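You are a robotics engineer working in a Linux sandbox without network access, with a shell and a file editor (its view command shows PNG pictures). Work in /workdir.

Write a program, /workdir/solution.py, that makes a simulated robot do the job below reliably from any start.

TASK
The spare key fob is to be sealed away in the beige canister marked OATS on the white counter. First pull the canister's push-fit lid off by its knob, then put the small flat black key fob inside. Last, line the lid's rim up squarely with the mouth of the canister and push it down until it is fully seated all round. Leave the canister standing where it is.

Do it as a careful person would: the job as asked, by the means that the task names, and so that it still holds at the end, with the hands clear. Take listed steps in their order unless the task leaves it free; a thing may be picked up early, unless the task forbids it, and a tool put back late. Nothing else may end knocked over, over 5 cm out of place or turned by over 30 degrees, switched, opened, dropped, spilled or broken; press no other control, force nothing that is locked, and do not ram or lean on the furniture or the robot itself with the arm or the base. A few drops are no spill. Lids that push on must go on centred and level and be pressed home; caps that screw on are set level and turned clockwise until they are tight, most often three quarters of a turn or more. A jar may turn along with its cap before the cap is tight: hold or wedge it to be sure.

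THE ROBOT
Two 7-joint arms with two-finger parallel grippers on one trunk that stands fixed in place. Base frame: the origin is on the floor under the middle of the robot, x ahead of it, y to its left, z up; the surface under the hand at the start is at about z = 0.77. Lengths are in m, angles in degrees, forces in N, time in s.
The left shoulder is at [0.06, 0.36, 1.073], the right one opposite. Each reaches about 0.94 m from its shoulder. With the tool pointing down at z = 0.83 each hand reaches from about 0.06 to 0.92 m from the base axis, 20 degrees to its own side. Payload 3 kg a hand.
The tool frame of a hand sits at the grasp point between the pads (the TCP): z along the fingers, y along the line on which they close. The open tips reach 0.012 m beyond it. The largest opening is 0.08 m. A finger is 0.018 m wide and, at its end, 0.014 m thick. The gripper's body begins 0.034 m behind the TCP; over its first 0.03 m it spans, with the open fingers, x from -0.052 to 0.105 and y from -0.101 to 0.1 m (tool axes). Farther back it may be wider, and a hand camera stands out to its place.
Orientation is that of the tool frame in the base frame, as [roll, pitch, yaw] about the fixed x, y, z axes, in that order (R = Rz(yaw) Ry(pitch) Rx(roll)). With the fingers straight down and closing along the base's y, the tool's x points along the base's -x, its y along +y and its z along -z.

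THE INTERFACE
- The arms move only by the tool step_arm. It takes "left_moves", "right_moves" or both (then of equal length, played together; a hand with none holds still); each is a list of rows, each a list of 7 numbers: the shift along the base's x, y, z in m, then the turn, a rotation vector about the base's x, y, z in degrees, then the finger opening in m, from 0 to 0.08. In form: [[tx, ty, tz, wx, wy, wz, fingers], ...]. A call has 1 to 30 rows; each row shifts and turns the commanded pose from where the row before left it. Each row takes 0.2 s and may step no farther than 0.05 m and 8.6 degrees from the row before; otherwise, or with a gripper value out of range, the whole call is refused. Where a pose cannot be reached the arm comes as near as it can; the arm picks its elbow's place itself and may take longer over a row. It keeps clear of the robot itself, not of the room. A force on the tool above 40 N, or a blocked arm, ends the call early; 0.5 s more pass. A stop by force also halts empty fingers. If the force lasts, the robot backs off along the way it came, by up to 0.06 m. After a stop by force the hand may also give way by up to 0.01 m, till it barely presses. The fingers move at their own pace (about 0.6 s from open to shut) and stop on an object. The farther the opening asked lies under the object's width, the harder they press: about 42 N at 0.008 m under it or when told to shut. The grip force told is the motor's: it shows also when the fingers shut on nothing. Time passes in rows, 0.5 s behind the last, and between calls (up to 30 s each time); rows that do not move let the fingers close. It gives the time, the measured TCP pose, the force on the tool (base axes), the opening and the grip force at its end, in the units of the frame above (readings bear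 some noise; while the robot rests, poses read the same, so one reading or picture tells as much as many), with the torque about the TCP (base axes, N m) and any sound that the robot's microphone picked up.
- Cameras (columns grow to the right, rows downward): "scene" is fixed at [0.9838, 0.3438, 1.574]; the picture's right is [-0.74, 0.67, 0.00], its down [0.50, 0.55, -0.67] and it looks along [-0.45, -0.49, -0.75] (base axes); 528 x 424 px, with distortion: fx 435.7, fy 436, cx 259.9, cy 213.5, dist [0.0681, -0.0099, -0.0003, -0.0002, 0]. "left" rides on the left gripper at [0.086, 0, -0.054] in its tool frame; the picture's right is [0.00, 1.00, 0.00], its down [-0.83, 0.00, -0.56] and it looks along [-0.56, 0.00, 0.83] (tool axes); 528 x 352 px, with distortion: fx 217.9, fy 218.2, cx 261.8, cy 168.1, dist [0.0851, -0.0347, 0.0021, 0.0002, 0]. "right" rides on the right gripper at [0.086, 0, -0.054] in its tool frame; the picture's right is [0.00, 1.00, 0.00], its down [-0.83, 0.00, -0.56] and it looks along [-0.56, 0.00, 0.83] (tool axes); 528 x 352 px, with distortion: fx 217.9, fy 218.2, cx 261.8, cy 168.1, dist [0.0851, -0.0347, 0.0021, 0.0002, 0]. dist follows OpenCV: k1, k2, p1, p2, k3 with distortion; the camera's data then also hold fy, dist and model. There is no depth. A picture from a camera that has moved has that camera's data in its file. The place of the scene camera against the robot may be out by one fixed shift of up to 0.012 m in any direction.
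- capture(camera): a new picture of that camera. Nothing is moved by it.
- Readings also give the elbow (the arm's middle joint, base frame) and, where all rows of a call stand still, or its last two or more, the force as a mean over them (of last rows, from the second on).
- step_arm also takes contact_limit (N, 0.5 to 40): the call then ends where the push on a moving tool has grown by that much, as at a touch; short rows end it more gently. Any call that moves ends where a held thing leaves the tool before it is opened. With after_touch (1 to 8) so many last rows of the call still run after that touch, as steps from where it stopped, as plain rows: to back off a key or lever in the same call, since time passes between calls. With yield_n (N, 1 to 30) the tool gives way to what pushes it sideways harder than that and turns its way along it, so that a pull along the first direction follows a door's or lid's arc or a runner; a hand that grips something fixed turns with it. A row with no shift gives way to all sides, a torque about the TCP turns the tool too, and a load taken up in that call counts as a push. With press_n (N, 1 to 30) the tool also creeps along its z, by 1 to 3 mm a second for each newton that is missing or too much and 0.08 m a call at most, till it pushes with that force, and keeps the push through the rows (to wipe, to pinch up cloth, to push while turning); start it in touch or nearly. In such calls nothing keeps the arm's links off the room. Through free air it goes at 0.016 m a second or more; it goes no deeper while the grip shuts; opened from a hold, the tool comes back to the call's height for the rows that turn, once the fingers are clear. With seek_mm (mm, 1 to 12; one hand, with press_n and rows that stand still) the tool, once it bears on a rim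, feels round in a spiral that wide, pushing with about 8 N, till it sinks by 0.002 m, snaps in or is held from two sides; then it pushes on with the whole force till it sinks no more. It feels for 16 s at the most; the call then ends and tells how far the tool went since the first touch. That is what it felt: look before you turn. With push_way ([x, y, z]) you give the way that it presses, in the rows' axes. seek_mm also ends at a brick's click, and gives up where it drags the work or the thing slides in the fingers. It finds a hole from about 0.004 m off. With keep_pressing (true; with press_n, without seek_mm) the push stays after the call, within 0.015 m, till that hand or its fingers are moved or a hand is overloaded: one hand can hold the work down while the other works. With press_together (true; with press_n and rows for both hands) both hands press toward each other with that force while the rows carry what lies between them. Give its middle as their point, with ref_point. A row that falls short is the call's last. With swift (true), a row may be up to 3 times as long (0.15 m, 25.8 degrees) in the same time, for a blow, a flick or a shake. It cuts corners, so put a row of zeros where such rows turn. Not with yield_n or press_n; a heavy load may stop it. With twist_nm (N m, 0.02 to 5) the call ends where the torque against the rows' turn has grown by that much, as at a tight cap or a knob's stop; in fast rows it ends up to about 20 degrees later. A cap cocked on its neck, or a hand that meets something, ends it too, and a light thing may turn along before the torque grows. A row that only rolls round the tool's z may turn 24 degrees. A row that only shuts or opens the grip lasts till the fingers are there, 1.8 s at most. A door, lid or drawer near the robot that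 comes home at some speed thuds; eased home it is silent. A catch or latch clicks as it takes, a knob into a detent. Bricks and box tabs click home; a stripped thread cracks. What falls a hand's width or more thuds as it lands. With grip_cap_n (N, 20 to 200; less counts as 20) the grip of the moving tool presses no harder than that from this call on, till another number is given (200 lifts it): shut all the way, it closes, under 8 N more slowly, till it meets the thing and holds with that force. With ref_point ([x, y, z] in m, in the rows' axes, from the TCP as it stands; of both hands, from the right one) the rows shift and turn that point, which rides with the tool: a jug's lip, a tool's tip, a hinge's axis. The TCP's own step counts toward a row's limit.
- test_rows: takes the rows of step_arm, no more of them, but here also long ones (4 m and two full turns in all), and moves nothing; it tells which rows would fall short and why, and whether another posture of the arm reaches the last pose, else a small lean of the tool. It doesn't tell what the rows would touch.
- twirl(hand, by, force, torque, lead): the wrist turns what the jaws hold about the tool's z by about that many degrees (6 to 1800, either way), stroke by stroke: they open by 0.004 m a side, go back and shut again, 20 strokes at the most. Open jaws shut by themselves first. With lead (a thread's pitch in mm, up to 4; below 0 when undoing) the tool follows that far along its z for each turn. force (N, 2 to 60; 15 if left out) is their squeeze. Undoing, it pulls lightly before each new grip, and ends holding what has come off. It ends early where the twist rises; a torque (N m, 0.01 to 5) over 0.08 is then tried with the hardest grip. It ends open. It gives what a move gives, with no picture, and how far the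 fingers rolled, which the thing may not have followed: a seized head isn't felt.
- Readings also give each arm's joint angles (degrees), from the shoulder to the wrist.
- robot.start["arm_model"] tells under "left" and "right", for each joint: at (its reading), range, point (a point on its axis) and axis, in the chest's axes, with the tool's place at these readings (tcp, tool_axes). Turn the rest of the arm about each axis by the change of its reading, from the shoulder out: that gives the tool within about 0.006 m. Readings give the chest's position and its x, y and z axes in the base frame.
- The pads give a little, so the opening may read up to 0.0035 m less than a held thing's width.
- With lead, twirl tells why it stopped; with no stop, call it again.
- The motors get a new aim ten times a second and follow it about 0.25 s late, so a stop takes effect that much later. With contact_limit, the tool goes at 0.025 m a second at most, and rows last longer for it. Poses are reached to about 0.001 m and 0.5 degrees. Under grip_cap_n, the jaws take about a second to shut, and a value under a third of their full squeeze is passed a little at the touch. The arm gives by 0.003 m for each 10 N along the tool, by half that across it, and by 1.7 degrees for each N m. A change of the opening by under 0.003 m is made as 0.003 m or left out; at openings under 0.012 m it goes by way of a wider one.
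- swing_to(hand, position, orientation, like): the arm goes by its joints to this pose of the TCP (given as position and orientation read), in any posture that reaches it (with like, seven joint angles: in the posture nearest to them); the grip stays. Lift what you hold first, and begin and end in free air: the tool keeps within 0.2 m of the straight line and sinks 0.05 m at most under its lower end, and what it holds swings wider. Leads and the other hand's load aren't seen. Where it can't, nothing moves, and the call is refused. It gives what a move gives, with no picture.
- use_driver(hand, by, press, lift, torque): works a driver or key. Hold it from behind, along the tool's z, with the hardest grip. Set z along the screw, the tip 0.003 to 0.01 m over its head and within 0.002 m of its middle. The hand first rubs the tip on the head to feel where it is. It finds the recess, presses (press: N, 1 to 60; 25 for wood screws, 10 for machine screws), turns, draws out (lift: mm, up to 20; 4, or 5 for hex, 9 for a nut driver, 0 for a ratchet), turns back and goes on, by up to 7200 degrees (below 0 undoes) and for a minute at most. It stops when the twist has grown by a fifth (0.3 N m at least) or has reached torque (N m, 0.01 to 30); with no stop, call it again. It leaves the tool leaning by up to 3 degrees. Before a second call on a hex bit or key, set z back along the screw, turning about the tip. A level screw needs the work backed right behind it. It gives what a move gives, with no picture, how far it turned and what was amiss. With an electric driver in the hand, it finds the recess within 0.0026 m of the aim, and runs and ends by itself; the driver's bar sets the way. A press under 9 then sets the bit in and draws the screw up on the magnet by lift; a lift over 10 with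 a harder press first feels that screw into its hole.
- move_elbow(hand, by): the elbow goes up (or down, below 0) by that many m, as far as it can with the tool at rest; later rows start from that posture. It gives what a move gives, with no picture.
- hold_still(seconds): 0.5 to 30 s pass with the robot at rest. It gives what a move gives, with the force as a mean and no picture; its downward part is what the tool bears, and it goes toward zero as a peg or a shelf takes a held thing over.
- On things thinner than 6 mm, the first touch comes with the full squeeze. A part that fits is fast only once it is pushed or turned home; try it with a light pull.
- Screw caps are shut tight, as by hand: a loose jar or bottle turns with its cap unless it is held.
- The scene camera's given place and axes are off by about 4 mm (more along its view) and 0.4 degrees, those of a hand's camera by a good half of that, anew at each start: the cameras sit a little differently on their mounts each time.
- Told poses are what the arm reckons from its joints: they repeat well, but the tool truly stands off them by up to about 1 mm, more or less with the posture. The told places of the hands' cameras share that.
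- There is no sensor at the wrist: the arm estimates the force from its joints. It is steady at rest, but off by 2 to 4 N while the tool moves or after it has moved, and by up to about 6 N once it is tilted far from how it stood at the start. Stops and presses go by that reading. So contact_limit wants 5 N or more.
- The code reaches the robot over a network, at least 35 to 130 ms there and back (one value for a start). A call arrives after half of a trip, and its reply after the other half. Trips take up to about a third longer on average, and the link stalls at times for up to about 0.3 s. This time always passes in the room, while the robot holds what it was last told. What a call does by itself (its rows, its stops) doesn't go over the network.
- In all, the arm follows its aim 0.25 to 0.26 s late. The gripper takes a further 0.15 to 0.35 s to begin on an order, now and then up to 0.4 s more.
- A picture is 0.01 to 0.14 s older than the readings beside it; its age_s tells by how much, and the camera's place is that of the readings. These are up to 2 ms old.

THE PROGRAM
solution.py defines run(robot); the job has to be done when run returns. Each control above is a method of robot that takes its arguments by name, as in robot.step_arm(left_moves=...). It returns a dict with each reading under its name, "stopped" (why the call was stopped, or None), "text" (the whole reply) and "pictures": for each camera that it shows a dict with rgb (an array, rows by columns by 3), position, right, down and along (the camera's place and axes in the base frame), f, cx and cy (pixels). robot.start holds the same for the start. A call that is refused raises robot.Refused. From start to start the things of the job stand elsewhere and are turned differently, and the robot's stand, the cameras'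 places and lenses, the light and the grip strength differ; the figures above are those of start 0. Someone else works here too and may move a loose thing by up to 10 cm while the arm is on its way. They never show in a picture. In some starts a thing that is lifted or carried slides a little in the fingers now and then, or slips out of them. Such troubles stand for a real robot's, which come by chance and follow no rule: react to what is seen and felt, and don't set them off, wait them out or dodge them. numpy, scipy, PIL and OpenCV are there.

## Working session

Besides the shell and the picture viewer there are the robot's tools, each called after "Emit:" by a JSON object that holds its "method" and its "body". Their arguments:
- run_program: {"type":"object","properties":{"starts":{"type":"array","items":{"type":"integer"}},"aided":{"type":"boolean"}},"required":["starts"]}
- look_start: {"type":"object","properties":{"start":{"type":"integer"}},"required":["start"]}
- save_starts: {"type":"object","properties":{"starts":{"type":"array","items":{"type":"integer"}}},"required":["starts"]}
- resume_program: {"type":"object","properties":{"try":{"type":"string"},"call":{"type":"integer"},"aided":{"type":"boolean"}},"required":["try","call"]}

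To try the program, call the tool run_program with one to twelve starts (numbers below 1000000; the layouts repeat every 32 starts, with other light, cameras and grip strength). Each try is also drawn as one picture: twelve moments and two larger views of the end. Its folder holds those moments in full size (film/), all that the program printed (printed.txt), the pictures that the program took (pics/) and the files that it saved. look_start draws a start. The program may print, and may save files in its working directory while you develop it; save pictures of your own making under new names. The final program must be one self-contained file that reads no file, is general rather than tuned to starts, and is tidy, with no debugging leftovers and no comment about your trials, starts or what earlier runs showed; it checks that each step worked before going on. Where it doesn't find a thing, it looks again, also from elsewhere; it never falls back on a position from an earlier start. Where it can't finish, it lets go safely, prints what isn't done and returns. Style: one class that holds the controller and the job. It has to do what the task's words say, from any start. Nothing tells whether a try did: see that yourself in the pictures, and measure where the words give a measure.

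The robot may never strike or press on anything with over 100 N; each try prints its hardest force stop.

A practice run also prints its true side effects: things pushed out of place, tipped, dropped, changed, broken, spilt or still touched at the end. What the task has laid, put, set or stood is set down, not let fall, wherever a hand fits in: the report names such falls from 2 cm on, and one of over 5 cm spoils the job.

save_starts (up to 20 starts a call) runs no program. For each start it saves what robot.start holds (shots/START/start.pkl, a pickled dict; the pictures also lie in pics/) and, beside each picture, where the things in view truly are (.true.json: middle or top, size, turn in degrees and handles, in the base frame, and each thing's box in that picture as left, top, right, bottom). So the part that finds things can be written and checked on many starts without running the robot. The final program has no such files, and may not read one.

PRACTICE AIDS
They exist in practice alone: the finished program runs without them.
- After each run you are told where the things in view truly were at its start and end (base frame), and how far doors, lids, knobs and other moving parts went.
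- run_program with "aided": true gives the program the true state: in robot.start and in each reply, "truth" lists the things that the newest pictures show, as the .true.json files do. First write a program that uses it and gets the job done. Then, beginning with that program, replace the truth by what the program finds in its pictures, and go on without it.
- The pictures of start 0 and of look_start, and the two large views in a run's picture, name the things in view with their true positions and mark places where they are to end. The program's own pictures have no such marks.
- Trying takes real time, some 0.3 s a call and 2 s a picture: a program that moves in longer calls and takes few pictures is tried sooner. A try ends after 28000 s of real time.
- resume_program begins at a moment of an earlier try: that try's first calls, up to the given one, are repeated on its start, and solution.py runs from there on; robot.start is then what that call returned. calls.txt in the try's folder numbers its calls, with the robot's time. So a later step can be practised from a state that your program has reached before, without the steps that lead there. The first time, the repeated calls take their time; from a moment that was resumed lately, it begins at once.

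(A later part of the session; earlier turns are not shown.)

```bash
cd /workdir/runs/008_start0 && cut -c1-200 log.txt | grep -v capture | sed -e 's/c(0[^)]*)//' | head -230
```

```text
    see lid closed right [0.6844 -0.1176 0.9299|-0.0 0.0 0.0] 208/380 err mm [ 0.4 -0.6 -0.1]
    see fob flat left [0.8071 0.0566 0.7760|107.7 -0.0 0.0] 81/214 err mm [ 0.1  2.6 -0. ]
  CHOOSE take the lid {'left': 1.03, 'right': 0.58}
1   3s l 6  [0.4798 0.3601 1.1995|-25.1 0.1 0.0] F [-1.4, 2.0, -0.5] w 0.08 q7 -23.8    l(0.684 -0.117 0.913 t0) k(0.807 0.054 0.776 t0)
    -> right [0.6844 -0.1176 0.9329|21.2 0.0 0.0] [ 0.586 -0.   ]
3   6s r 8  [0.6839 -0.1189 0.9906|21.3 0.2 -0.1] F [0.1, 0.7, 0.2] w 0.0501 q7 2.4    l(0.684 -0.117 0.913 t0) k(0.807 0.054 0.776 t0)
    see lid closed right [0.6848 -0.1180 0.9297|0.0 0.1 0.0] 395/395 err mm [ 0.8 -1.  -0.3]
5   9s r 6 c [0.6844 -0.1164 0.9621|21.3 -0.2 0.4] F [1.3, -0.8, 0.8] w 0.0501 q7 2.5    l(0.684 -0.117 0.913 t0) k(0.807 0.054 0.776 t0)
    see lid closed right [0.6851 -0.1181 0.9296|-0.0 0.0 0.0] 507/507 err mm [ 1.1 -1.1 -0.4]
7   11s r 6 c [0.6856 -0.1187 0.9323|21.3 0.1 -0.1] F [0.2, 0.8, 0.4] w 0.0501 q7 2.9    l(0.684 -0.117 0.913 t0) k(0.807 0.054 0.776 t0)
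    see lid closed right [0.6850 -0.1179 0.9299|-0.0 0.1 0.0] 412/412 err mm [ 1.  -0.9 -0.1]
9   12s r 1  [0.6848 -0.1172 0.9335|21.3 0.1 -0.1] F [0.6, -1.1, -0.3] w 0.0501 q7 3.0    l(0.684 -0.117 0.913 t0) k(0.807 0.054 0.776 t0)
10   14s r 1  [0.6847 -0.1172 0.9333|20.9 0.1 -0.1] F [0.6, 0.2, -0.3] w 0.0192 q7 3.4  ['heard: pop']  l(0.684 -0.117 0.913 t0) k(0.807 0.054 0.776 t0)
11   15s r 5  [0.6855 -0.1180 0.9475|21.4 -0.4 -0.3] F [0.1, 0.1, -0.7] w 0.0192 q7 2.8    l(0.685 -0.118 0.927 t1) k(0.807 0.054 0.776 t0)
12   16s r 3  [0.6849 -0.1177 0.9902|21.4 -0.0 -0.0] F [-0.2, -0.3, -1.6] w 0.0192 q7 2.4    l(0.685 -0.117 0.970 t0) k(0.807 0.054 0.776 t0)
    held lid [0.6850 -0.1180 0.9866|21.4 -0.2 -0.2] grip [-0.0000 -0.0003 -0.0036|-0.0 -0.2 -0.2]
    see canister open right [0.6847 -0.1182 0.9050|0.0 0.1 0.0] 294/294 err mm [-0.3 -1.2 -0. ]
  CHOOSE set the lid down {'right': 1.16}
    -> right [0.7138 -0.2998 0.8126|51.4 0.2 0.2] [  0.571 -46.563]
15   19s r 9  [0.7135 -0.3005 0.9907|50.9 0.5 0.6] F [-0.3, -0.6, -1.3] w 0.0192 q7 -43.9    l(0.713 -0.300 0.970 t1) k(0.807 0.054 0.776 t0)
16   26s r 30 c [0.7138 -0.2998 0.8432|51.3 0.4 0.1] F [1.8, -0.5, 0.6] w 0.0192 q7 -42.7    l(0.713 -0.300 0.823 t0) k(0.807 0.054 0.776 t0)
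17   27s r 5 c [0.7136 -0.3001 0.8190|51.3 0.4 0.1] F [-0.1, 0.6, 1.4] w 0.0192 q7 -42.4    l(0.714 -0.300 0.799 t0) k(0.807 0.054 0.776 t0)
18   29s r 6 c [0.7143 -0.3002 0.8122|51.8 0.1 0.1] F [1.4, 0.2, 1.2] w 0.0192 q7 -42.7 STOP stopped in row 6 (right hand): the force on the tool changed by as much as was asked; the commanded pose no
19   30s r 2 c [0.7133 -0.3002 0.8123|51.3 0.1 0.1] F [1.1, -0.4, 1.4] w 0.0192 q7 -42.2 STOP stopped in row 2 (right hand): the force on the tool changed by as much as was asked; the commanded pose n
20   32s r 1  [0.7134 -0.3002 0.8122|51.3 0.1 0.1] F [1.1, -0.4, 1.3] w 0.0252 q7 -42.2    l(0.713 -0.300 0.792 t0) k(0.807 0.054 0.776 t0)
21   34s r 9  [0.7136 -0.3001 0.9897|51.3 0.1 0.1] F [1.2, 0.4, 0.9] w 0.0252 q7 -43.8    l(0.713 -0.300 0.792 t0) k(0.807 0.054 0.776 t0)
    see lid lying right [0.7132 -0.3007 0.8084|-0.0 -0.4 -0.0] 275/275 err mm [ 0.2 -0.7 -0.6]
    see canister open right [0.6846 -0.1176 0.9045|0.0 -0.1 -0.0] 170/170 err mm [-0.4 -0.6 -0.5]
  CHOOSE take the fob {'left': 2.14, 'right': 7.62}
24   37s r 9  [0.4805 -0.3603 1.1998|25.0 0.3 0.3] F [0.5, -0.3, -0.5] w 0.0252 q7 -27.2    l(0.713 -0.300 0.792 t0) k(0.807 0.054 0.776 t0)
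    -> left [0.8071 0.0566 0.7860|-72.3 15.0 0.0] [  0.694 -61.951]
26   41s l 12  [0.8066 0.0583 0.9910|-72.2 15.1 0.1] F [-2.3, 0.3, 0.2] w 0.08 q7 -54.8    l(0.713 -0.300 0.792 t0) k(0.807 0.054 0.776 t0)
27   42s l 1  [0.8066 0.0546 0.9897|-72.3 15.1 0.1] F [-1.6, 0.8, -0.9] w 0.08 q7 -54.5    l(0.713 -0.300 0.792 t0) k(0.807 0.054 0.776 t0)
28   43s l 1  [0.8078 0.0571 0.9901|-72.2 14.7 -0.2] F [-0.7, 0.0, 0.2] w 0.08 q7 -54.5    l(0.713 -0.300 0.792 t0) k(0.807 0.054 0.776 t0)
    see fob flat left [0.8071 0.0548 0.7760|108.2 -0.0 0.0] 182/182 err mm [0.1 0.8 0. ]
30   50s l 30 c [0.8076 0.0539 0.8406|-72.3 15.1 0.1] F [-1.5, 1.5, -0.7] w 0.08 q7 -56.8    l(0.713 -0.300 0.792 t0) k(0.807 0.054 0.776 t0)
31   51s l 5 c [0.8069 0.0532 0.8152|-72.3 15.1 0.1] F [-1.7, 1.0, 0.4] w 0.08 q7 -57.1    l(0.713 -0.300 0.792 t0) k(0.807 0.054 0.776 t0)
    see fob flat left [0.8064 0.0539 0.7760|108.3 0.0 -0.0] 184/184 err mm [-0.6 -0.1 -0. ]
33   53s l 6 c [0.8069 0.0536 0.7854|-71.8 15.1 0.1] F [-1.3, 1.3, -0.4] w 0.08 q7 -57.0    l(0.713 -0.300 0.792 t0) k(0.807 0.054 0.776 t0)
37   57s l 15  [0.6588 0.1994 1.1998|-14.7 0.1 0.0] F [-1.3, -0.3, -0.8] w 0.08 q7 0.1    l(0.713 -0.300 0.792 t0) k(0.807 0.054 0.776 t0)
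39   59s l 7  [0.5349 -0.0384 1.1996|-40.2 -0.1 0.2] F [-1.2, 2.1, -0.1] w 0.08 q7 1.3    l(0.713 -0.300 0.792 t0) k(0.807 0.054 0.776 t0)
    see fob flat left [0.8077 0.0554 0.7760|107.8 -0.0 0.0] 80/151 err mm [ 0.7  1.4 -0. ]
41   66s l 30  [0.5989 -0.0170 1.1006|-47.7 3.7 0.0] F [-0.8, 0.3, 2.2] w 0.08 q7 -12.1    l(0.713 -0.300 0.792 t0) k(0.807 0.054 0.776 t0)
42   73s l 30  [0.6614 0.0036 1.0022|-54.9 6.9 -0.0] F [-2.0, 0.3, -0.6] w 0.08 q7 -24.9    l(0.713 -0.300 0.792 t0) k(0.807 0.054 0.776 t0)
43   79s l 30  [0.7243 0.0249 0.9030|-62.5 10.5 -0.1] F [0.0, -0.5, 1.9] w 0.08 q7 -38.6    l(0.713 -0.300 0.792 t0) k(0.807 0.054 0.776 t0)
44   86s l 30  [0.7876 0.0458 0.8044|-69.9 14.1 -0.4] F [-1.2, 1.5, -0.1] w 0.08 q7 -52.1    l(0.713 -0.300 0.792 t0) k(0.807 0.054 0.776 t0)
45   88s l 7  [0.8019 0.0505 0.7846|-71.9 15.0 0.0] F [-5.7, 2.0, 7.4] w 0.0797 q7 -55.4    l(0.713 -0.300 0.792 t0) k(0.807 0.054 0.776 t0)
46   89s l 2  [0.8070 0.0540 0.7846|-72.1 15.1 0.0] F [-4.6, -2.5, 4.2] w 0.08 q7 -55.9    l(0.713 -0.300 0.792 t0) k(0.807 0.054 0.776 t0)
47   90s l 1  [0.8085 0.0561 0.7849|-72.0 15.0 0.0] F [-2.9, -2.6, 3.5] w 0.08 q7 -56.0    l(0.713 -0.300 0.792 t0) k(0.807 0.054 0.776 t0)
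48   90s l 1  [0.8075 0.0564 0.7855|-72.5 15.0 0.0] F [-1.7, -0.7, 0.1] w 0.08 q7 -56.4    l(0.713 -0.300 0.792 t0) k(0.807 0.054 0.776 t0)
49   92s l 1  [0.8076 0.0567 0.7850|-72.5 14.9 0.0] F [-0.4, -0.6, 1.0] w 0.0341 q7 -56.4    l(0.713 -0.300 0.792 t0) k(0.808 0.055 0.776 t1)
50   93s l 6  [0.8076 0.0554 0.8013|-72.0 14.9 -0.0] F [-1.0, 2.0, -1.0] w 0.0341 q7 -55.6    l(0.713 -0.300 0.792 t0) k(0.808 0.054 0.793 t1)
51   96s l 10  [0.8075 0.0554 0.9893|-72.3 15.2 -0.5] F [-0.5, 1.3, -0.5] w 0.0341 q7 -53.3    l(0.713 -0.300 0.792 t0) k(0.808 0.053 0.981 t0)
  CHOOSE reach into the canister {'left': 0.53}
    -> left [0.6848 -0.1176 0.8800|-37.4 4.0 0.0] [ 0.684 -0.011]
53   98s l 10  [0.6852 -0.1167 0.9918|-37.6 3.8 0.4] F [0.0, 1.4, 0.7] w 0.0341 q7 1.2    l(0.713 -0.300 0.792 t0) k(0.685 -0.117 0.983 t11)
54   99s l 1  [0.6849 -0.1185 0.9893|-37.2 4.2 -0.3] F [-2.2, 1.5, 1.6] w 0.0341 q7 1.5    l(0.713 -0.300 0.792 t0) k(0.685 -0.119 0.980 t11)
    see canister open left [0.6850 -0.1173 0.9048|0.0 0.2 -0.0] 384/384 err mm [-0.  -0.3 -0.2]
56   102s l 10 c [0.6846 -0.1178 0.9406|-37.2 4.2 0.2] F [-0.8, 1.2, 1.4] w 0.0341 q7 1.9    l(0.713 -0.300 0.792 t0) k(0.685 -0.118 0.932 t11)
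    see canister open left [0.6846 -0.1175 0.9050|0.0 0.3 -0.0] 551/551 err mm [-0.4 -0.5 -0. ]
58   105s l 13 c [0.6849 -0.1183 0.8793|-37.7 3.6 0.3] F [-0.7, 2.1, -1.2] w 0.0341 q7 1.5    l(0.713 -0.300 0.792 t0) k(0.685 -0.118 0.870 t11)
    see canister open left [0.6846 -0.1176 0.9051|0.0 0.2 0.1] 282/282 err mm [-0.4 -0.6  0.1]
60   107s l 1  [0.6844 -0.1174 0.8795|-37.7 3.7 0.3] F [-0.2, 2.2, -0.1] w 0.04 q7 1.6    l(0.713 -0.300 0.792 t0) k(0.681 -0.118 0.780 t0)
61   108s l 6  [0.6847 -0.1177 0.9889|-37.7 3.6 0.2] F [0.3, 0.5, 0.4] w 0.04 q7 1.3    l(0.713 -0.300 0.792 t0) k(0.681 -0.118 0.780 t0)
    see canister open left [0.6847 -0.1174 0.9047|0.0 0.2 0.0] 523/523 err mm [-0.3 -0.4 -0.3]
    inside True
  CHOOSE take the lid {'left': inf, 'right': 0.44}
63   113s l 14  [0.4815 0.3585 1.2011|-25.0 0.1 -0.1] F [-1.9, -0.4, 0.6] w 0.04 q7 -20.3    l(0.713 -0.300 0.792 t0) k(0.681 -0.118 0.780 t0)
64   114s l 1  [0.4789 0.3606 1.2000|-25.0 0.2 -0.1] F [-0.5, -0.2, -0.6] w 0.04 q7 -20.4    l(0.713 -0.300 0.792 t0) k(0.681 -0.118 0.780 t0)
    -> right [0.7132 -0.3007 0.8114|45.2 0.0 0.0] [  0.571 -40.   ]
66   117s r 9  [0.7139 -0.3009 0.9893|45.1 -0.3 0.1] F [0.0, -1.0, 0.8] w 0.0502 q7 -37.6    l(0.713 -0.300 0.792 t0) k(0.681 -0.118 0.780 t0)
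    see lid lying right [0.7130 -0.3006 0.8083|-0.0 -0.3 -0.2] 288/288 err mm [ 0.  -0.6 -0.7]
68   124s r 30 c [0.7139 -0.3010 0.8433|45.1 -0.0 -0.3] F [1.6, 0.5, 2.0] w 0.0502 q7 -36.1    l(0.713 -0.300 0.792 t0) k(0.681 -0.118 0.780 t0)
    see lid lying right [0.7134 -0.3004 0.8084|0.0 -0.1 -0.0] 596/596 err mm [ 0.4 -0.4 -0.6]
70   126s r 7 c [0.7127 -0.3004 0.8108|45.1 -0.0 -0.3] F [0.4, -0.5, 1.8] w 0.0502 q7 -35.7    l(0.713 -0.300 0.792 t0) k(0.681 -0.118 0.780 t0)
    see lid lying right [0.7134 -0.3005 0.8085|0.0 0.0 0.1] 403/403 err mm [ 0.4 -0.5 -0.5]
72   127s r 1  [0.7137 -0.3000 0.8117|45.1 -0.0 0.3] F [0.2, -0.7, 0.6] w 0.0502 q7 -36.1    l(0.713 -0.300 0.792 t0) k(0.681 -0.118 0.780 t0)
73   128s r 1  [0.7137 -0.3000 0.8118|45.1 -0.0 0.2] F [0.2, -0.8, 0.7] w 0.0194 q7 -36.1    l(0.713 -0.300 0.792 t0) k(0.681 -0.118 0.780 t0)
74   130s r 5  [0.7132 -0.3004 0.8261|45.1 -0.0 0.3] F [0.2, 0.4, -1.3] w 0.0194 q7 -36.3    l(0.713 -0.301 0.806 t0) k(0.681 -0.118 0.780 t0)
75   132s r 9  [0.7130 -0.3010 0.9908|45.6 0.1 -0.2] F [1.0, -0.3, 0.2] w 0.0194 q7 -38.0    l(0.713 -0.301 0.971 t0) k(0.681 -0.118 0.780 t0)
    held lid [0.7127 -0.3015 0.9878|45.6 0.1 -0.4] grip [-0.0005 -0.0001 -0.0030|0.0 -0.0 -0.2]
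  CHOOSE bring the lid to the canister {'right': 0.6}
    -> right [0.6850 -0.1170 0.9330|45.6 0.0 0.2] [  0.587 -24.556]
78   135s r 9  [0.6847 -0.1171 0.9890|45.5 0.0 0.1] F [1.3, -1.4, -0.6] w 0.0194 q7 -20.4    l(0.684 -0.117 0.969 t0) k(0.681 -0.118 0.780 t0)
    held lid [0.6845 -0.1177 0.9859|45.5 -0.0 -0.1] grip [-0.0006 -0.0003 -0.0031|0.0 -0.0 -0.2]
    see canister open right [0.6846 -0.1179 0.9050|0.0 0.1 0.0] 286/286 err mm [-0.4 -0.9 -0. ]
80   137s r 8 c [0.6845 -0.1165 0.9520|45.5 -0.0 0.2] F [0.8, -1.3, 2.4] w 0.0194 q7 -20.1    l(0.684 -0.117 0.932 t0) k(0.681 -0.118 0.780 t0)
81   138s r 1  [0.6856 -0.1175 0.9521|45.5 -0.0 0.2] F [-0.2, 0.4, 1.1] w 0.0194 q7 -20.1    l(0.685 -0.118 0.932 t0) k(0.681 -0.118 0.780 t0)
82   139s r 1  [0.6856 -0.1176 0.9527|45.5 -0.0 0.2] F [0.4, 0.0, 0.4] w 0.0194 q7 -20.2    l(0.685 -0.118 0.933 t0) k(0.681 -0.118 0.780 t0)
83   139s r 1  [0.6843 -0.1166 0.9521|45.5 -0.0 0.2] F [1.4, 0.6, -0.9] w 0.0194 q7 -20.0    l(0.684 -0.117 0.932 t0) k(0.681 -0.118 0.780 t0)
84   140s r 1  [0.6845 -0.1182 0.9522|45.5 -0.0 0.2] F [0.2, 0.4, -1.1] w 0.0194 q7 -20.2    l(0.684 -0.118 0.932 t0) k(0.681 -0.118 0.780 t0)
85   143s r 10 c [0.6845 -0.1167 0.9339|45.5 -0.0 0.2] F [-0.4, -0.5, 3.0] w 0.0194 q7 -19.9 STOP stopped in row 10 (right hand): the force on the tool changed by as much as was asked; the commanded p
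86   144s r 1 c [0.6857 -0.1173 0.9337|45.5 -0.0 0.2] F [-0.3, 0.1, 3.1] w 0.0194 q7 -20.0    l(0.685 -0.117 0.914 t0) k(0.681 -0.118 0.780 t0)
87   144s r 1  [0.6858 -0.1174 0.9336|45.5 -0.0 0.2] F [-0.5, -0.3, 5.0] w 0.0194 q7 -19.9    l(0.685 -0.117 0.914 t0) k(0.681 -0.118 0.780 t0)
88   145s r 1  [0.6853 -0.1173 0.9325|45.5 -0.0 0.2] F [-1.2, -0.7, 8.0] w 0.0194 q7 -19.9  ['heard: snap']  l(0.685 -0.117 0.913 t0) k(0.681 -0.118 0.780 t0)
89   146s r 1  [0.6853 -0.1173 0.9325|45.5 -0.0 0.2] F [-1.6, -0.8, 9.1] w 0.0194 q7 -19.9    l(0.685 -0.117 0.913 t0) k(0.681 -0.118 0.780 t0)
90   147s r 1  [0.6854 -0.1172 0.9325|45.5 0.1 0.2] F [-2.7, -1.3, 12.8] w 0.0194 q7 -20.0    l(0.685 -0.117 0.913 t0) k(0.681 -0.118 0.780 t0)
91   147s r 1  [0.6854 -0.1173 0.9325|45.5 0.1 0.2] F [-1.1, 0.0, 13.9] w 0.0194 q7 -20.0    l(0.685 -0.117 0.913 t0) k(0.681 -0.118 0.780 t0)
92   148s r 1  [0.6856 -0.1172 0.9325|45.5 0.2 0.2] F [-2.3, -0.6, 17.4] w 0.0194 q7 -20.0    l(0.685 -0.117 0.913 t0) k(0.681 -0.118 0.780 t0)
93   150s r 1  [0.6856 -0.1174 0.9326|45.5 0.1 0.2] F [0.5, -0.2, 1.1] w 0.0254 q7 -20.0    l(0.685 -0.118 0.913 t0) k(0.681 -0.118 0.780 t0)
94   151s r 3  [0.6848 -0.1180 0.9811|45.5 0.1 0.2] F [0.0, 1.0, 0.2] w 0.0254 q7 -20.6    l(0.685 -0.118 0.913 t0) k(0.681 -0.118 0.780 t0)
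95   152s r 1  [0.6859 -0.1169 0.9896|45.5 0.1 0.2] F [0.4, -0.3, 0.3] w 0.0254 q7 -20.6    l(0.685 -0.118 0.913 t0) k(0.681 -0.118 0.780 t0)
    see lid closed right [0.6850 -0.1181 0.9298|0.0 0.1 0.0] 474/474 err mm [-0.  -0.1 -0.2]
97   153s r 1  [0.6858 -0.1169 0.9896|45.5 0.1 0.2] F [0.3, -0.3, 0.4] w 0.0 q7 -20.6    l(0.685 -0.118 0.913 t0) k(0.681 -0.118 0.780 t0)
98   155s r 7 c [0.6853 -0.1183 0.9575|45.5 0.1 0.2] F [0.3, -0.4, 1.4] w 0.0 q7 -20.3    l(0.685 -0.118 0.913 t0) k(0.681 -0.118 0.780 t0)
99   157s r 5 c [0.6853 -0.1180 0.9480|45.5 0.1 0.2] F [1.1, -0.5, 1.7] w 0.0 q7 -20.2    l(0.685 -0.118 0.913 t0) k(0.681 -0.118 0.780 t0)
100   158s r 1  [0.6853 -0.1183 0.9471|45.5 0.2 0.2] F [0.7, 0.1, 3.5] w 0.0 q7 -20.2    l(0.685 -0.118 0.913 t0) k(0.681 -0.118 0.780 t0)
101   158s r 1  [0.6854 -0.1183 0.9471|45.5 0.2 0.1] F [0.4, 0.0, 5.4] w 0.0 q7 -20.2    l(0.685 -0.118 0.913 t0) k(0.681 -0.118 0.780 t0)
102   159s r 1  [0.6854 -0.1183 0.9471|45.5 0.2 0.1] F [-0.9, -0.4, 8.7] w 0.0 q7 -20.2    l(0.685 -0.117 0.913 t0) k(0.681 -0.118 0.780 t0)
103   160s r 1  [0.6854 -0.1183 0.9471|45.5 0.3 0.1] F [0.6, 0.7, 10.1] w 0.0 q7 -20.2    l(0.685 -0.118 0.913 t0) k(0.681 -0.118 0.780 t0)
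104   161s r 1  [0.6854 -0.1183 0.9471|45.5 0.4 -0.0] F [-0.5, 0.4, 13.6] w 0.0 q7 -20.2    l(0.685 -0.117 0.913 t0) k(0.681 -0.118 0.780 t0)
105   161s r 1  [0.6854 -0.1183 0.9471|45.5 0.4 -0.0] F [-1.0, -0.1, 15.3] w 0.0 q7 -20.2    l(0.685 -0.117 0.913 t0) k(0.681 -0.118 0.780 t0)
106   162s r 1  [0.6855 -0.1183 0.9471|45.5 0.4 -0.0] F [-2.1, -0.5, 18.6] w 0.0 q7 -20.2    l(0.685 -0.117 0.913 t0) k(0.681 -0.118 0.780 t0)
107   164s r 5  [0.6840 -0.1182 0.9802|45.5 -0.5 0.2] F [0.4, 0.4, 1.2] w 0.0 q7 -20.4    l(0.685 -0.117 0.913 t0) k(0.681 -0.118 0.780 t0)
108   164s r 1  [0.6851 -0.1180 0.9898|45.5 0.3 0.3] F [0.7, -0.1, 1.1] w 0.0 q7 -20.8    l(0.685 -0.117 0.913 t0) k(0.681 -0.118 0.780 t0)
109   166s r 1  [0.6852 -0.1180 0.9900|45.5 0.3 0.3] F [0.6, 0.0, 1.1] w 0.08 q7 -20.8    l(0.685 -0.117 0.913 t0) k(0.681 -0.118 0.780 t0)
    see lid loose right [0.6845 -0.1182 0.9295|-0.0 0.1 -0.1] 445/445 err mm [-0.5 -1.2 -0.5]
TROUBLE RuntimeError: the lid has not snapped home ['run', 'close_canister']
111   168s r 0  [0.6852 -0.1180 0.9900|45.5 0.3 0.3] F [0.7, -0.1, 1.1] w 0.08 q7 -20.8    l(0.685 -0.117 0.913 t0) k(0.681 -0.118 0.780 t0)
112   170s r 10  [0.4802 -0.3601 1.1990|25.1 -0.0 0.1] F [1.4, 0.4, 1.1] w 0.08 q7 -25.9    l(0.685 -0.117 0.913 t0) k(0.681 -0.118 0.780 t0)
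    see lid closed right [0.6838 -0.1186 0.9300|0.0 0.0 0.0] 122/122 err mm [-1.2 -1.6 -0. ]
  CHOOSE take the lid {'left': 0.9, 'right': 0.49}
    -> right [0.6838 -0.1186 0.9330|21.2 0.0 0.0] [ 0.585 -0.   ]
115   174s r 10  [0.6834 -0.1193 0.9914|20.9 -0.3 0.1] F [-1.5, -0.8, 0.5] w 0.0501 q7 4.1    l(0.685 -0.117 0.913 t0) k(0.681 -0.118 0.780 t0)
    see lid closed right [0.6847 -0.1177 0.9297|0.0 0.1 0.0] 422/422 err mm [-0.3 -0.7 -0.3]
117   176s r 6 c [0.6845 -0.1173 0.9624|21.1 0.4 -0.1] F [-0.7, 0.1, 2.1] w 0.0501 q7 4.6    l(0.685 -0.117 0.913 t0) k(0.681 -0.118 0.780 t0)
    see lid closed right [0.6850 -0.1180 0.9300|-0.0 0.1 0.0] 523/523 err mm [ 0. -1.  0.]
119   178s r 6 c [0.6854 -0.1174 0.9329|21.0 -0.3 0.1] F [-0.2, -0.2, 2.7] w 0.0501 q7 4.8    l(0.685 -0.117 0.913 t0) k(0.681 -0.118 0.780 t0)
    see lid closed right [0.6854 -0.1180 0.9299|-0.0 0.0 0.0] 434/434 err mm [ 0.4 -1.  -0.1]
121   179s r 1  [0.6854 -0.1185 0.9329|21.5 -0.1 -0.3] F [1.3, 0.5, 0.6] w 0.0501 q7 4.5    l(0.685 -0.117 0.913 t0) k(0.681 -0.118 0.780 t0)
122   181s r 1  [0.6855 -0.1182 0.9327|21.6 -0.1 -0.3] F [0.0, -0.5, 1.4] w 0.0195 q7 4.6  ['heard: pop']  l(0.685 -0.118 0.913 t0) k(0.681 -0.118 0.780 t0)
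123   182s r 6  [0.6850 -0.1189 0.9475|21.2 0.1 0.1] F [-0.2, -0.3, -1.2] w 0.0195 q7 4.3    l(0.685 -0.119 0.928 t1) k(0.681 -0.118 0.780 t0)
124   184s r 3  [0.6853 -0.1181 0.9903|21.2 0.1 0.1] F [0.7, -0.3, -1.2] w 0.0195 q7 3.8    l(0.685 -0.117 0.971 t1) k(0.681 -0.118 0.780 t0)
    held lid [0.6852 -0.1181 0.9872|21.2 -0.0 0.5] grip [-0.0001 0.0000 -0.0031|-0.0 -0.1 0.4]
    held lid [0.6852 -0.1181 0.9873|21.2 0.3 0.6] grip [-0.0001 0.0000 -0.0030|-0.0 0.2 0.5]
    see canister open right [0.6850 -0.1182 0.9050|0.0 0.1 0.0] 295/295 err mm [ 0.  -0.2 -0. ]
127   186s r 8 c [0.6852 -0.1174 0.9515|20.9 -0.1 -0.3] F [0.7, 0.2, 1.5] w 0.0195 q7 5.0    l(0.685 -0.117 0.932 t0) k(0.681 -0.118 0.780 t0)
128   187s r 1  [0.6860 -0.1183 0.9527|21.4 -0.1 -0.3] F [0.8, 0.7, 0.0] w 0.0195 q7 4.4    l(0.685 -0.118 0.933 t0) k(0.681 -0.118 0.780 t0)
129   188s r 1  [0.6844 -0.1179 0.9517|21.0 -0.3 -0.7] F [1.0, -0.4, 1.4] w 0.0195 q7 5.1    l(0.684 -0.118 0.932 t0) k(0.681 -0.118 0.780 t0)
130   188s r 1  [0.6850 -0.1183 0.9517|21.0 -0.3 -0.7] F [0.5, -0.9, 1.0] w 0.0195 q7 5.0    l(0.685 -0.118 0.932 t0) k(0.681 -0.118 0.780 t0)
131   191s r 10 c [0.6852 -0.1182 0.9338|21.5 0.1 -0.5] F [0.1, -0.4, 2.2] w 0.0195 q7 4.7    l(0.685 -0.118 0.914 t0) k(0.681 -0.118 0.780 t0)
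132   192s r 1  [0.6854 -0.1180 0.9336|21.5 0.1 -0.5] F [-0.2, -0.7, 5.5] w 0.0195 q7 4.7    l(0.685 -0.118 0.914 t0) k(0.681 -0.118 0.780 t0)
133   192s r 1  [0.6853 -0.1179 0.9326|21.5 0.1 -0.5] F [-1.1, -0.8, 6.4] w 0.0195 q7 4.7  ['heard: snap']  l(0.685 -0.118 0.913 t0) k(0.681 -0.118 0.780 t0)
134   193s r 1  [0.6854 -0.1178 0.9326|21.5 0.1 -0.5] F [-2.4, -1.8, 10.1] w 0.0195 q7 4.7    l(0.685 -0.118 0.913 t0) k(0.681 -0.118 0.780 t0)
135   194s r 1  [0.6854 -0.1179 0.9326|21.5 0.2 -0.5] F [-0.6, -0.3, 11.2] w 0.0195 q7 4.7    l(0.685 -0.118 0.913 t0) k(0.681 -0.118 0.780 t0)
136   195s r 1  [0.6856 -0.1178 0.9326|21.5 0.3 -0.5] F [-1.7, -0.7, 14.5] w 0.0195 q7 4.7    l(0.685 -0.118 0.913 t0) k(0.681 -0.118 0.780 t0)
137   195s r 1  [0.6856 -0.1177 0.9326|21.5 0.4 -0.5] F [-2.7, -1.2, 16.4] w 0.0195 q7 4.7    l(0.685 -0.118 0.913 t0) k(0.681 -0.118 0.780 t0)
138   197s r 1  [0.6855 -0.1178 0.9321|21.5 0.3 -0.5] F [0.3, -0.7, 1.9] w 0.0255 q7 4.7    l(0.685 -0.118 0.913 t0) k(0.681 -0.118 0.780 t0)
139   198s r 3  [0.6852 -0.1191 0.9818|21.5 0.3 -0.5] F [0.1, 1.1, -0.8] w 0.0255 q7 4.0    l(0.685 -0.118 0.913 t0) k(0.681 -0.118 0.780 t0)
140   199s r 1  [0.6853 -0.1169 0.9898|21.5 0.3 -0.5] F [-0.2, -0.4, 0.4] w 0.0255 q7 4.0    l(0.685 -0.118 0.913 t0) k(0.681 -0.118 0.780 t0)
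    see lid closed right [0.6854 -0.1180 0.9296|21.5 0.1 -0.0] 438/438 err mm [ 0.4 -0.  -0.4]
142   200s r 1  [0.6854 -0.1169 0.9900|21.5 0.1 0.0] F [0.3, -0.6, 1.1] w 0.0 q7 3.7    l(0.685 -0.118 0.913 t0) k(0.681 -0.118 0.780 t0)
143   202s r 7 c [0.6852 -0.1182 0.9562|21.5 0.3 -0.5] F [0.9, -0.3, 1.0] w 0.0 q7 4.3    l(0.685 -0.118 0.913 t0) k(0.681 -0.118 0.780 t0)
144   204s r 5 c [0.6854 -0.1181 0.9484|21.5 0.3 -0.5] F [1.4, -0.3, 2.2] w 0.0 q7 4.4    l(0.685 -0.118 0.913 t0) k(0.681 -0.118 0.780 t0)
145   205s r 1  [0.6854 -0.1180 0.9472|21.5 0.4 -0.5] F [0.8, 0.0, 3.9] w 0.0 q7 4.5    l(0.685 -0.118 0.913 t0) k(0.681 -0.118 0.780 t0)
146   206s r 1  [0.6854 -0.1180 0.9472|21.5 0.4 -0.5] F [0.3, -0.3, 6.2] w 0.0 q7 4.5    l(0.685 -0.118 0.913 t0) k(0.681 -0.118 0.780 t0)
147   206s r 1  [0.6854 -0.1180 0.9471|21.5 0.4 -0.5] F [-0.4, -0.6, 7.9] w 0.0 q7 4.5    l(0.685 -0.118 0.913 t0) k(0.681 -0.118 0.780 t0)
148   207s r 1  [0.6855 -0.1179 0.9471|21.5 0.4 -0.5] F [-1.6, -1.2, 11.5] w 0.0 q7 4.4    l(0.685 -0.117 0.913 t0) k(0.681 -0.118 0.780 t0)
149   208s r 1  [0.6856 -0.1178 0.9471|21.5 0.5 -0.5] F [-2.1, -1.5, 13.3] w 0.0 q7 4.4    l(0.685 -0.117 0.913 t0) k(0.682 -0.118 0.780 t0)
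150   208s r 1  [0.6859 -0.1177 0.9471|21.5 0.3 -0.6] F [-3.0, -3.4, 17.4] w 0.0 q7 4.5    l(0.686 -0.117 0.913 t0) k(0.682 -0.118 0.780 t0)
151   210s r 5  [0.6851 -0.1194 0.9827|21.5 0.1 -0.7] F [0.0, 1.5, -1.0] w 0.0 q7 4.0    l(0.685 -0.118 0.913 t0) k(0.681 -0.118 0.780 t0)
152   211s r 1  [0.6853 -0.1178 0.9890|21.5 0.5 -0.4] F [1.0, -1.2, 0.0] w 0.0 q7 3.9    l(0.685 -0.118 0.913 t0) k(0.681 -0.118 0.780 t0)
153   212s r 1  [0.6852 -0.1179 0.9891|21.5 0.5 -0.4] F [0.8, -1.3, 0.2] w 0.08 q7 3.9    l(0.685 -0.118 0.913 t0) k(0.681 -0.118 0.780 t0)
    see lid closed right [0.6854 -0.1182 0.9298|0.0 0.1 0.0] 425/425 err mm [ 0.4 -0.2 -0.2]
155   214s r 0  [0.6852 -0.1179 0.9891|21.5 0.5 -0.4] F [0.8, -1.2, 0.2] w 0.08 q7 3.9    l(0.685 -0.118 0.913 t0) k(0.681 -0.118 0.780 t0)
156   216s r 10  [0.4795 -0.3597 1.2002|24.9 -0.2 0.0] F [-0.5, 0.2, -0.1] w 0.08 q7 -25.4    l(0.685 -0.118 0.913 t0) k(0.681 -0.118 0.780 t0)
mount {'left': [-0.4, -2.9, 1.8], 'right': [0.6, 0.1, -3.4]}
```

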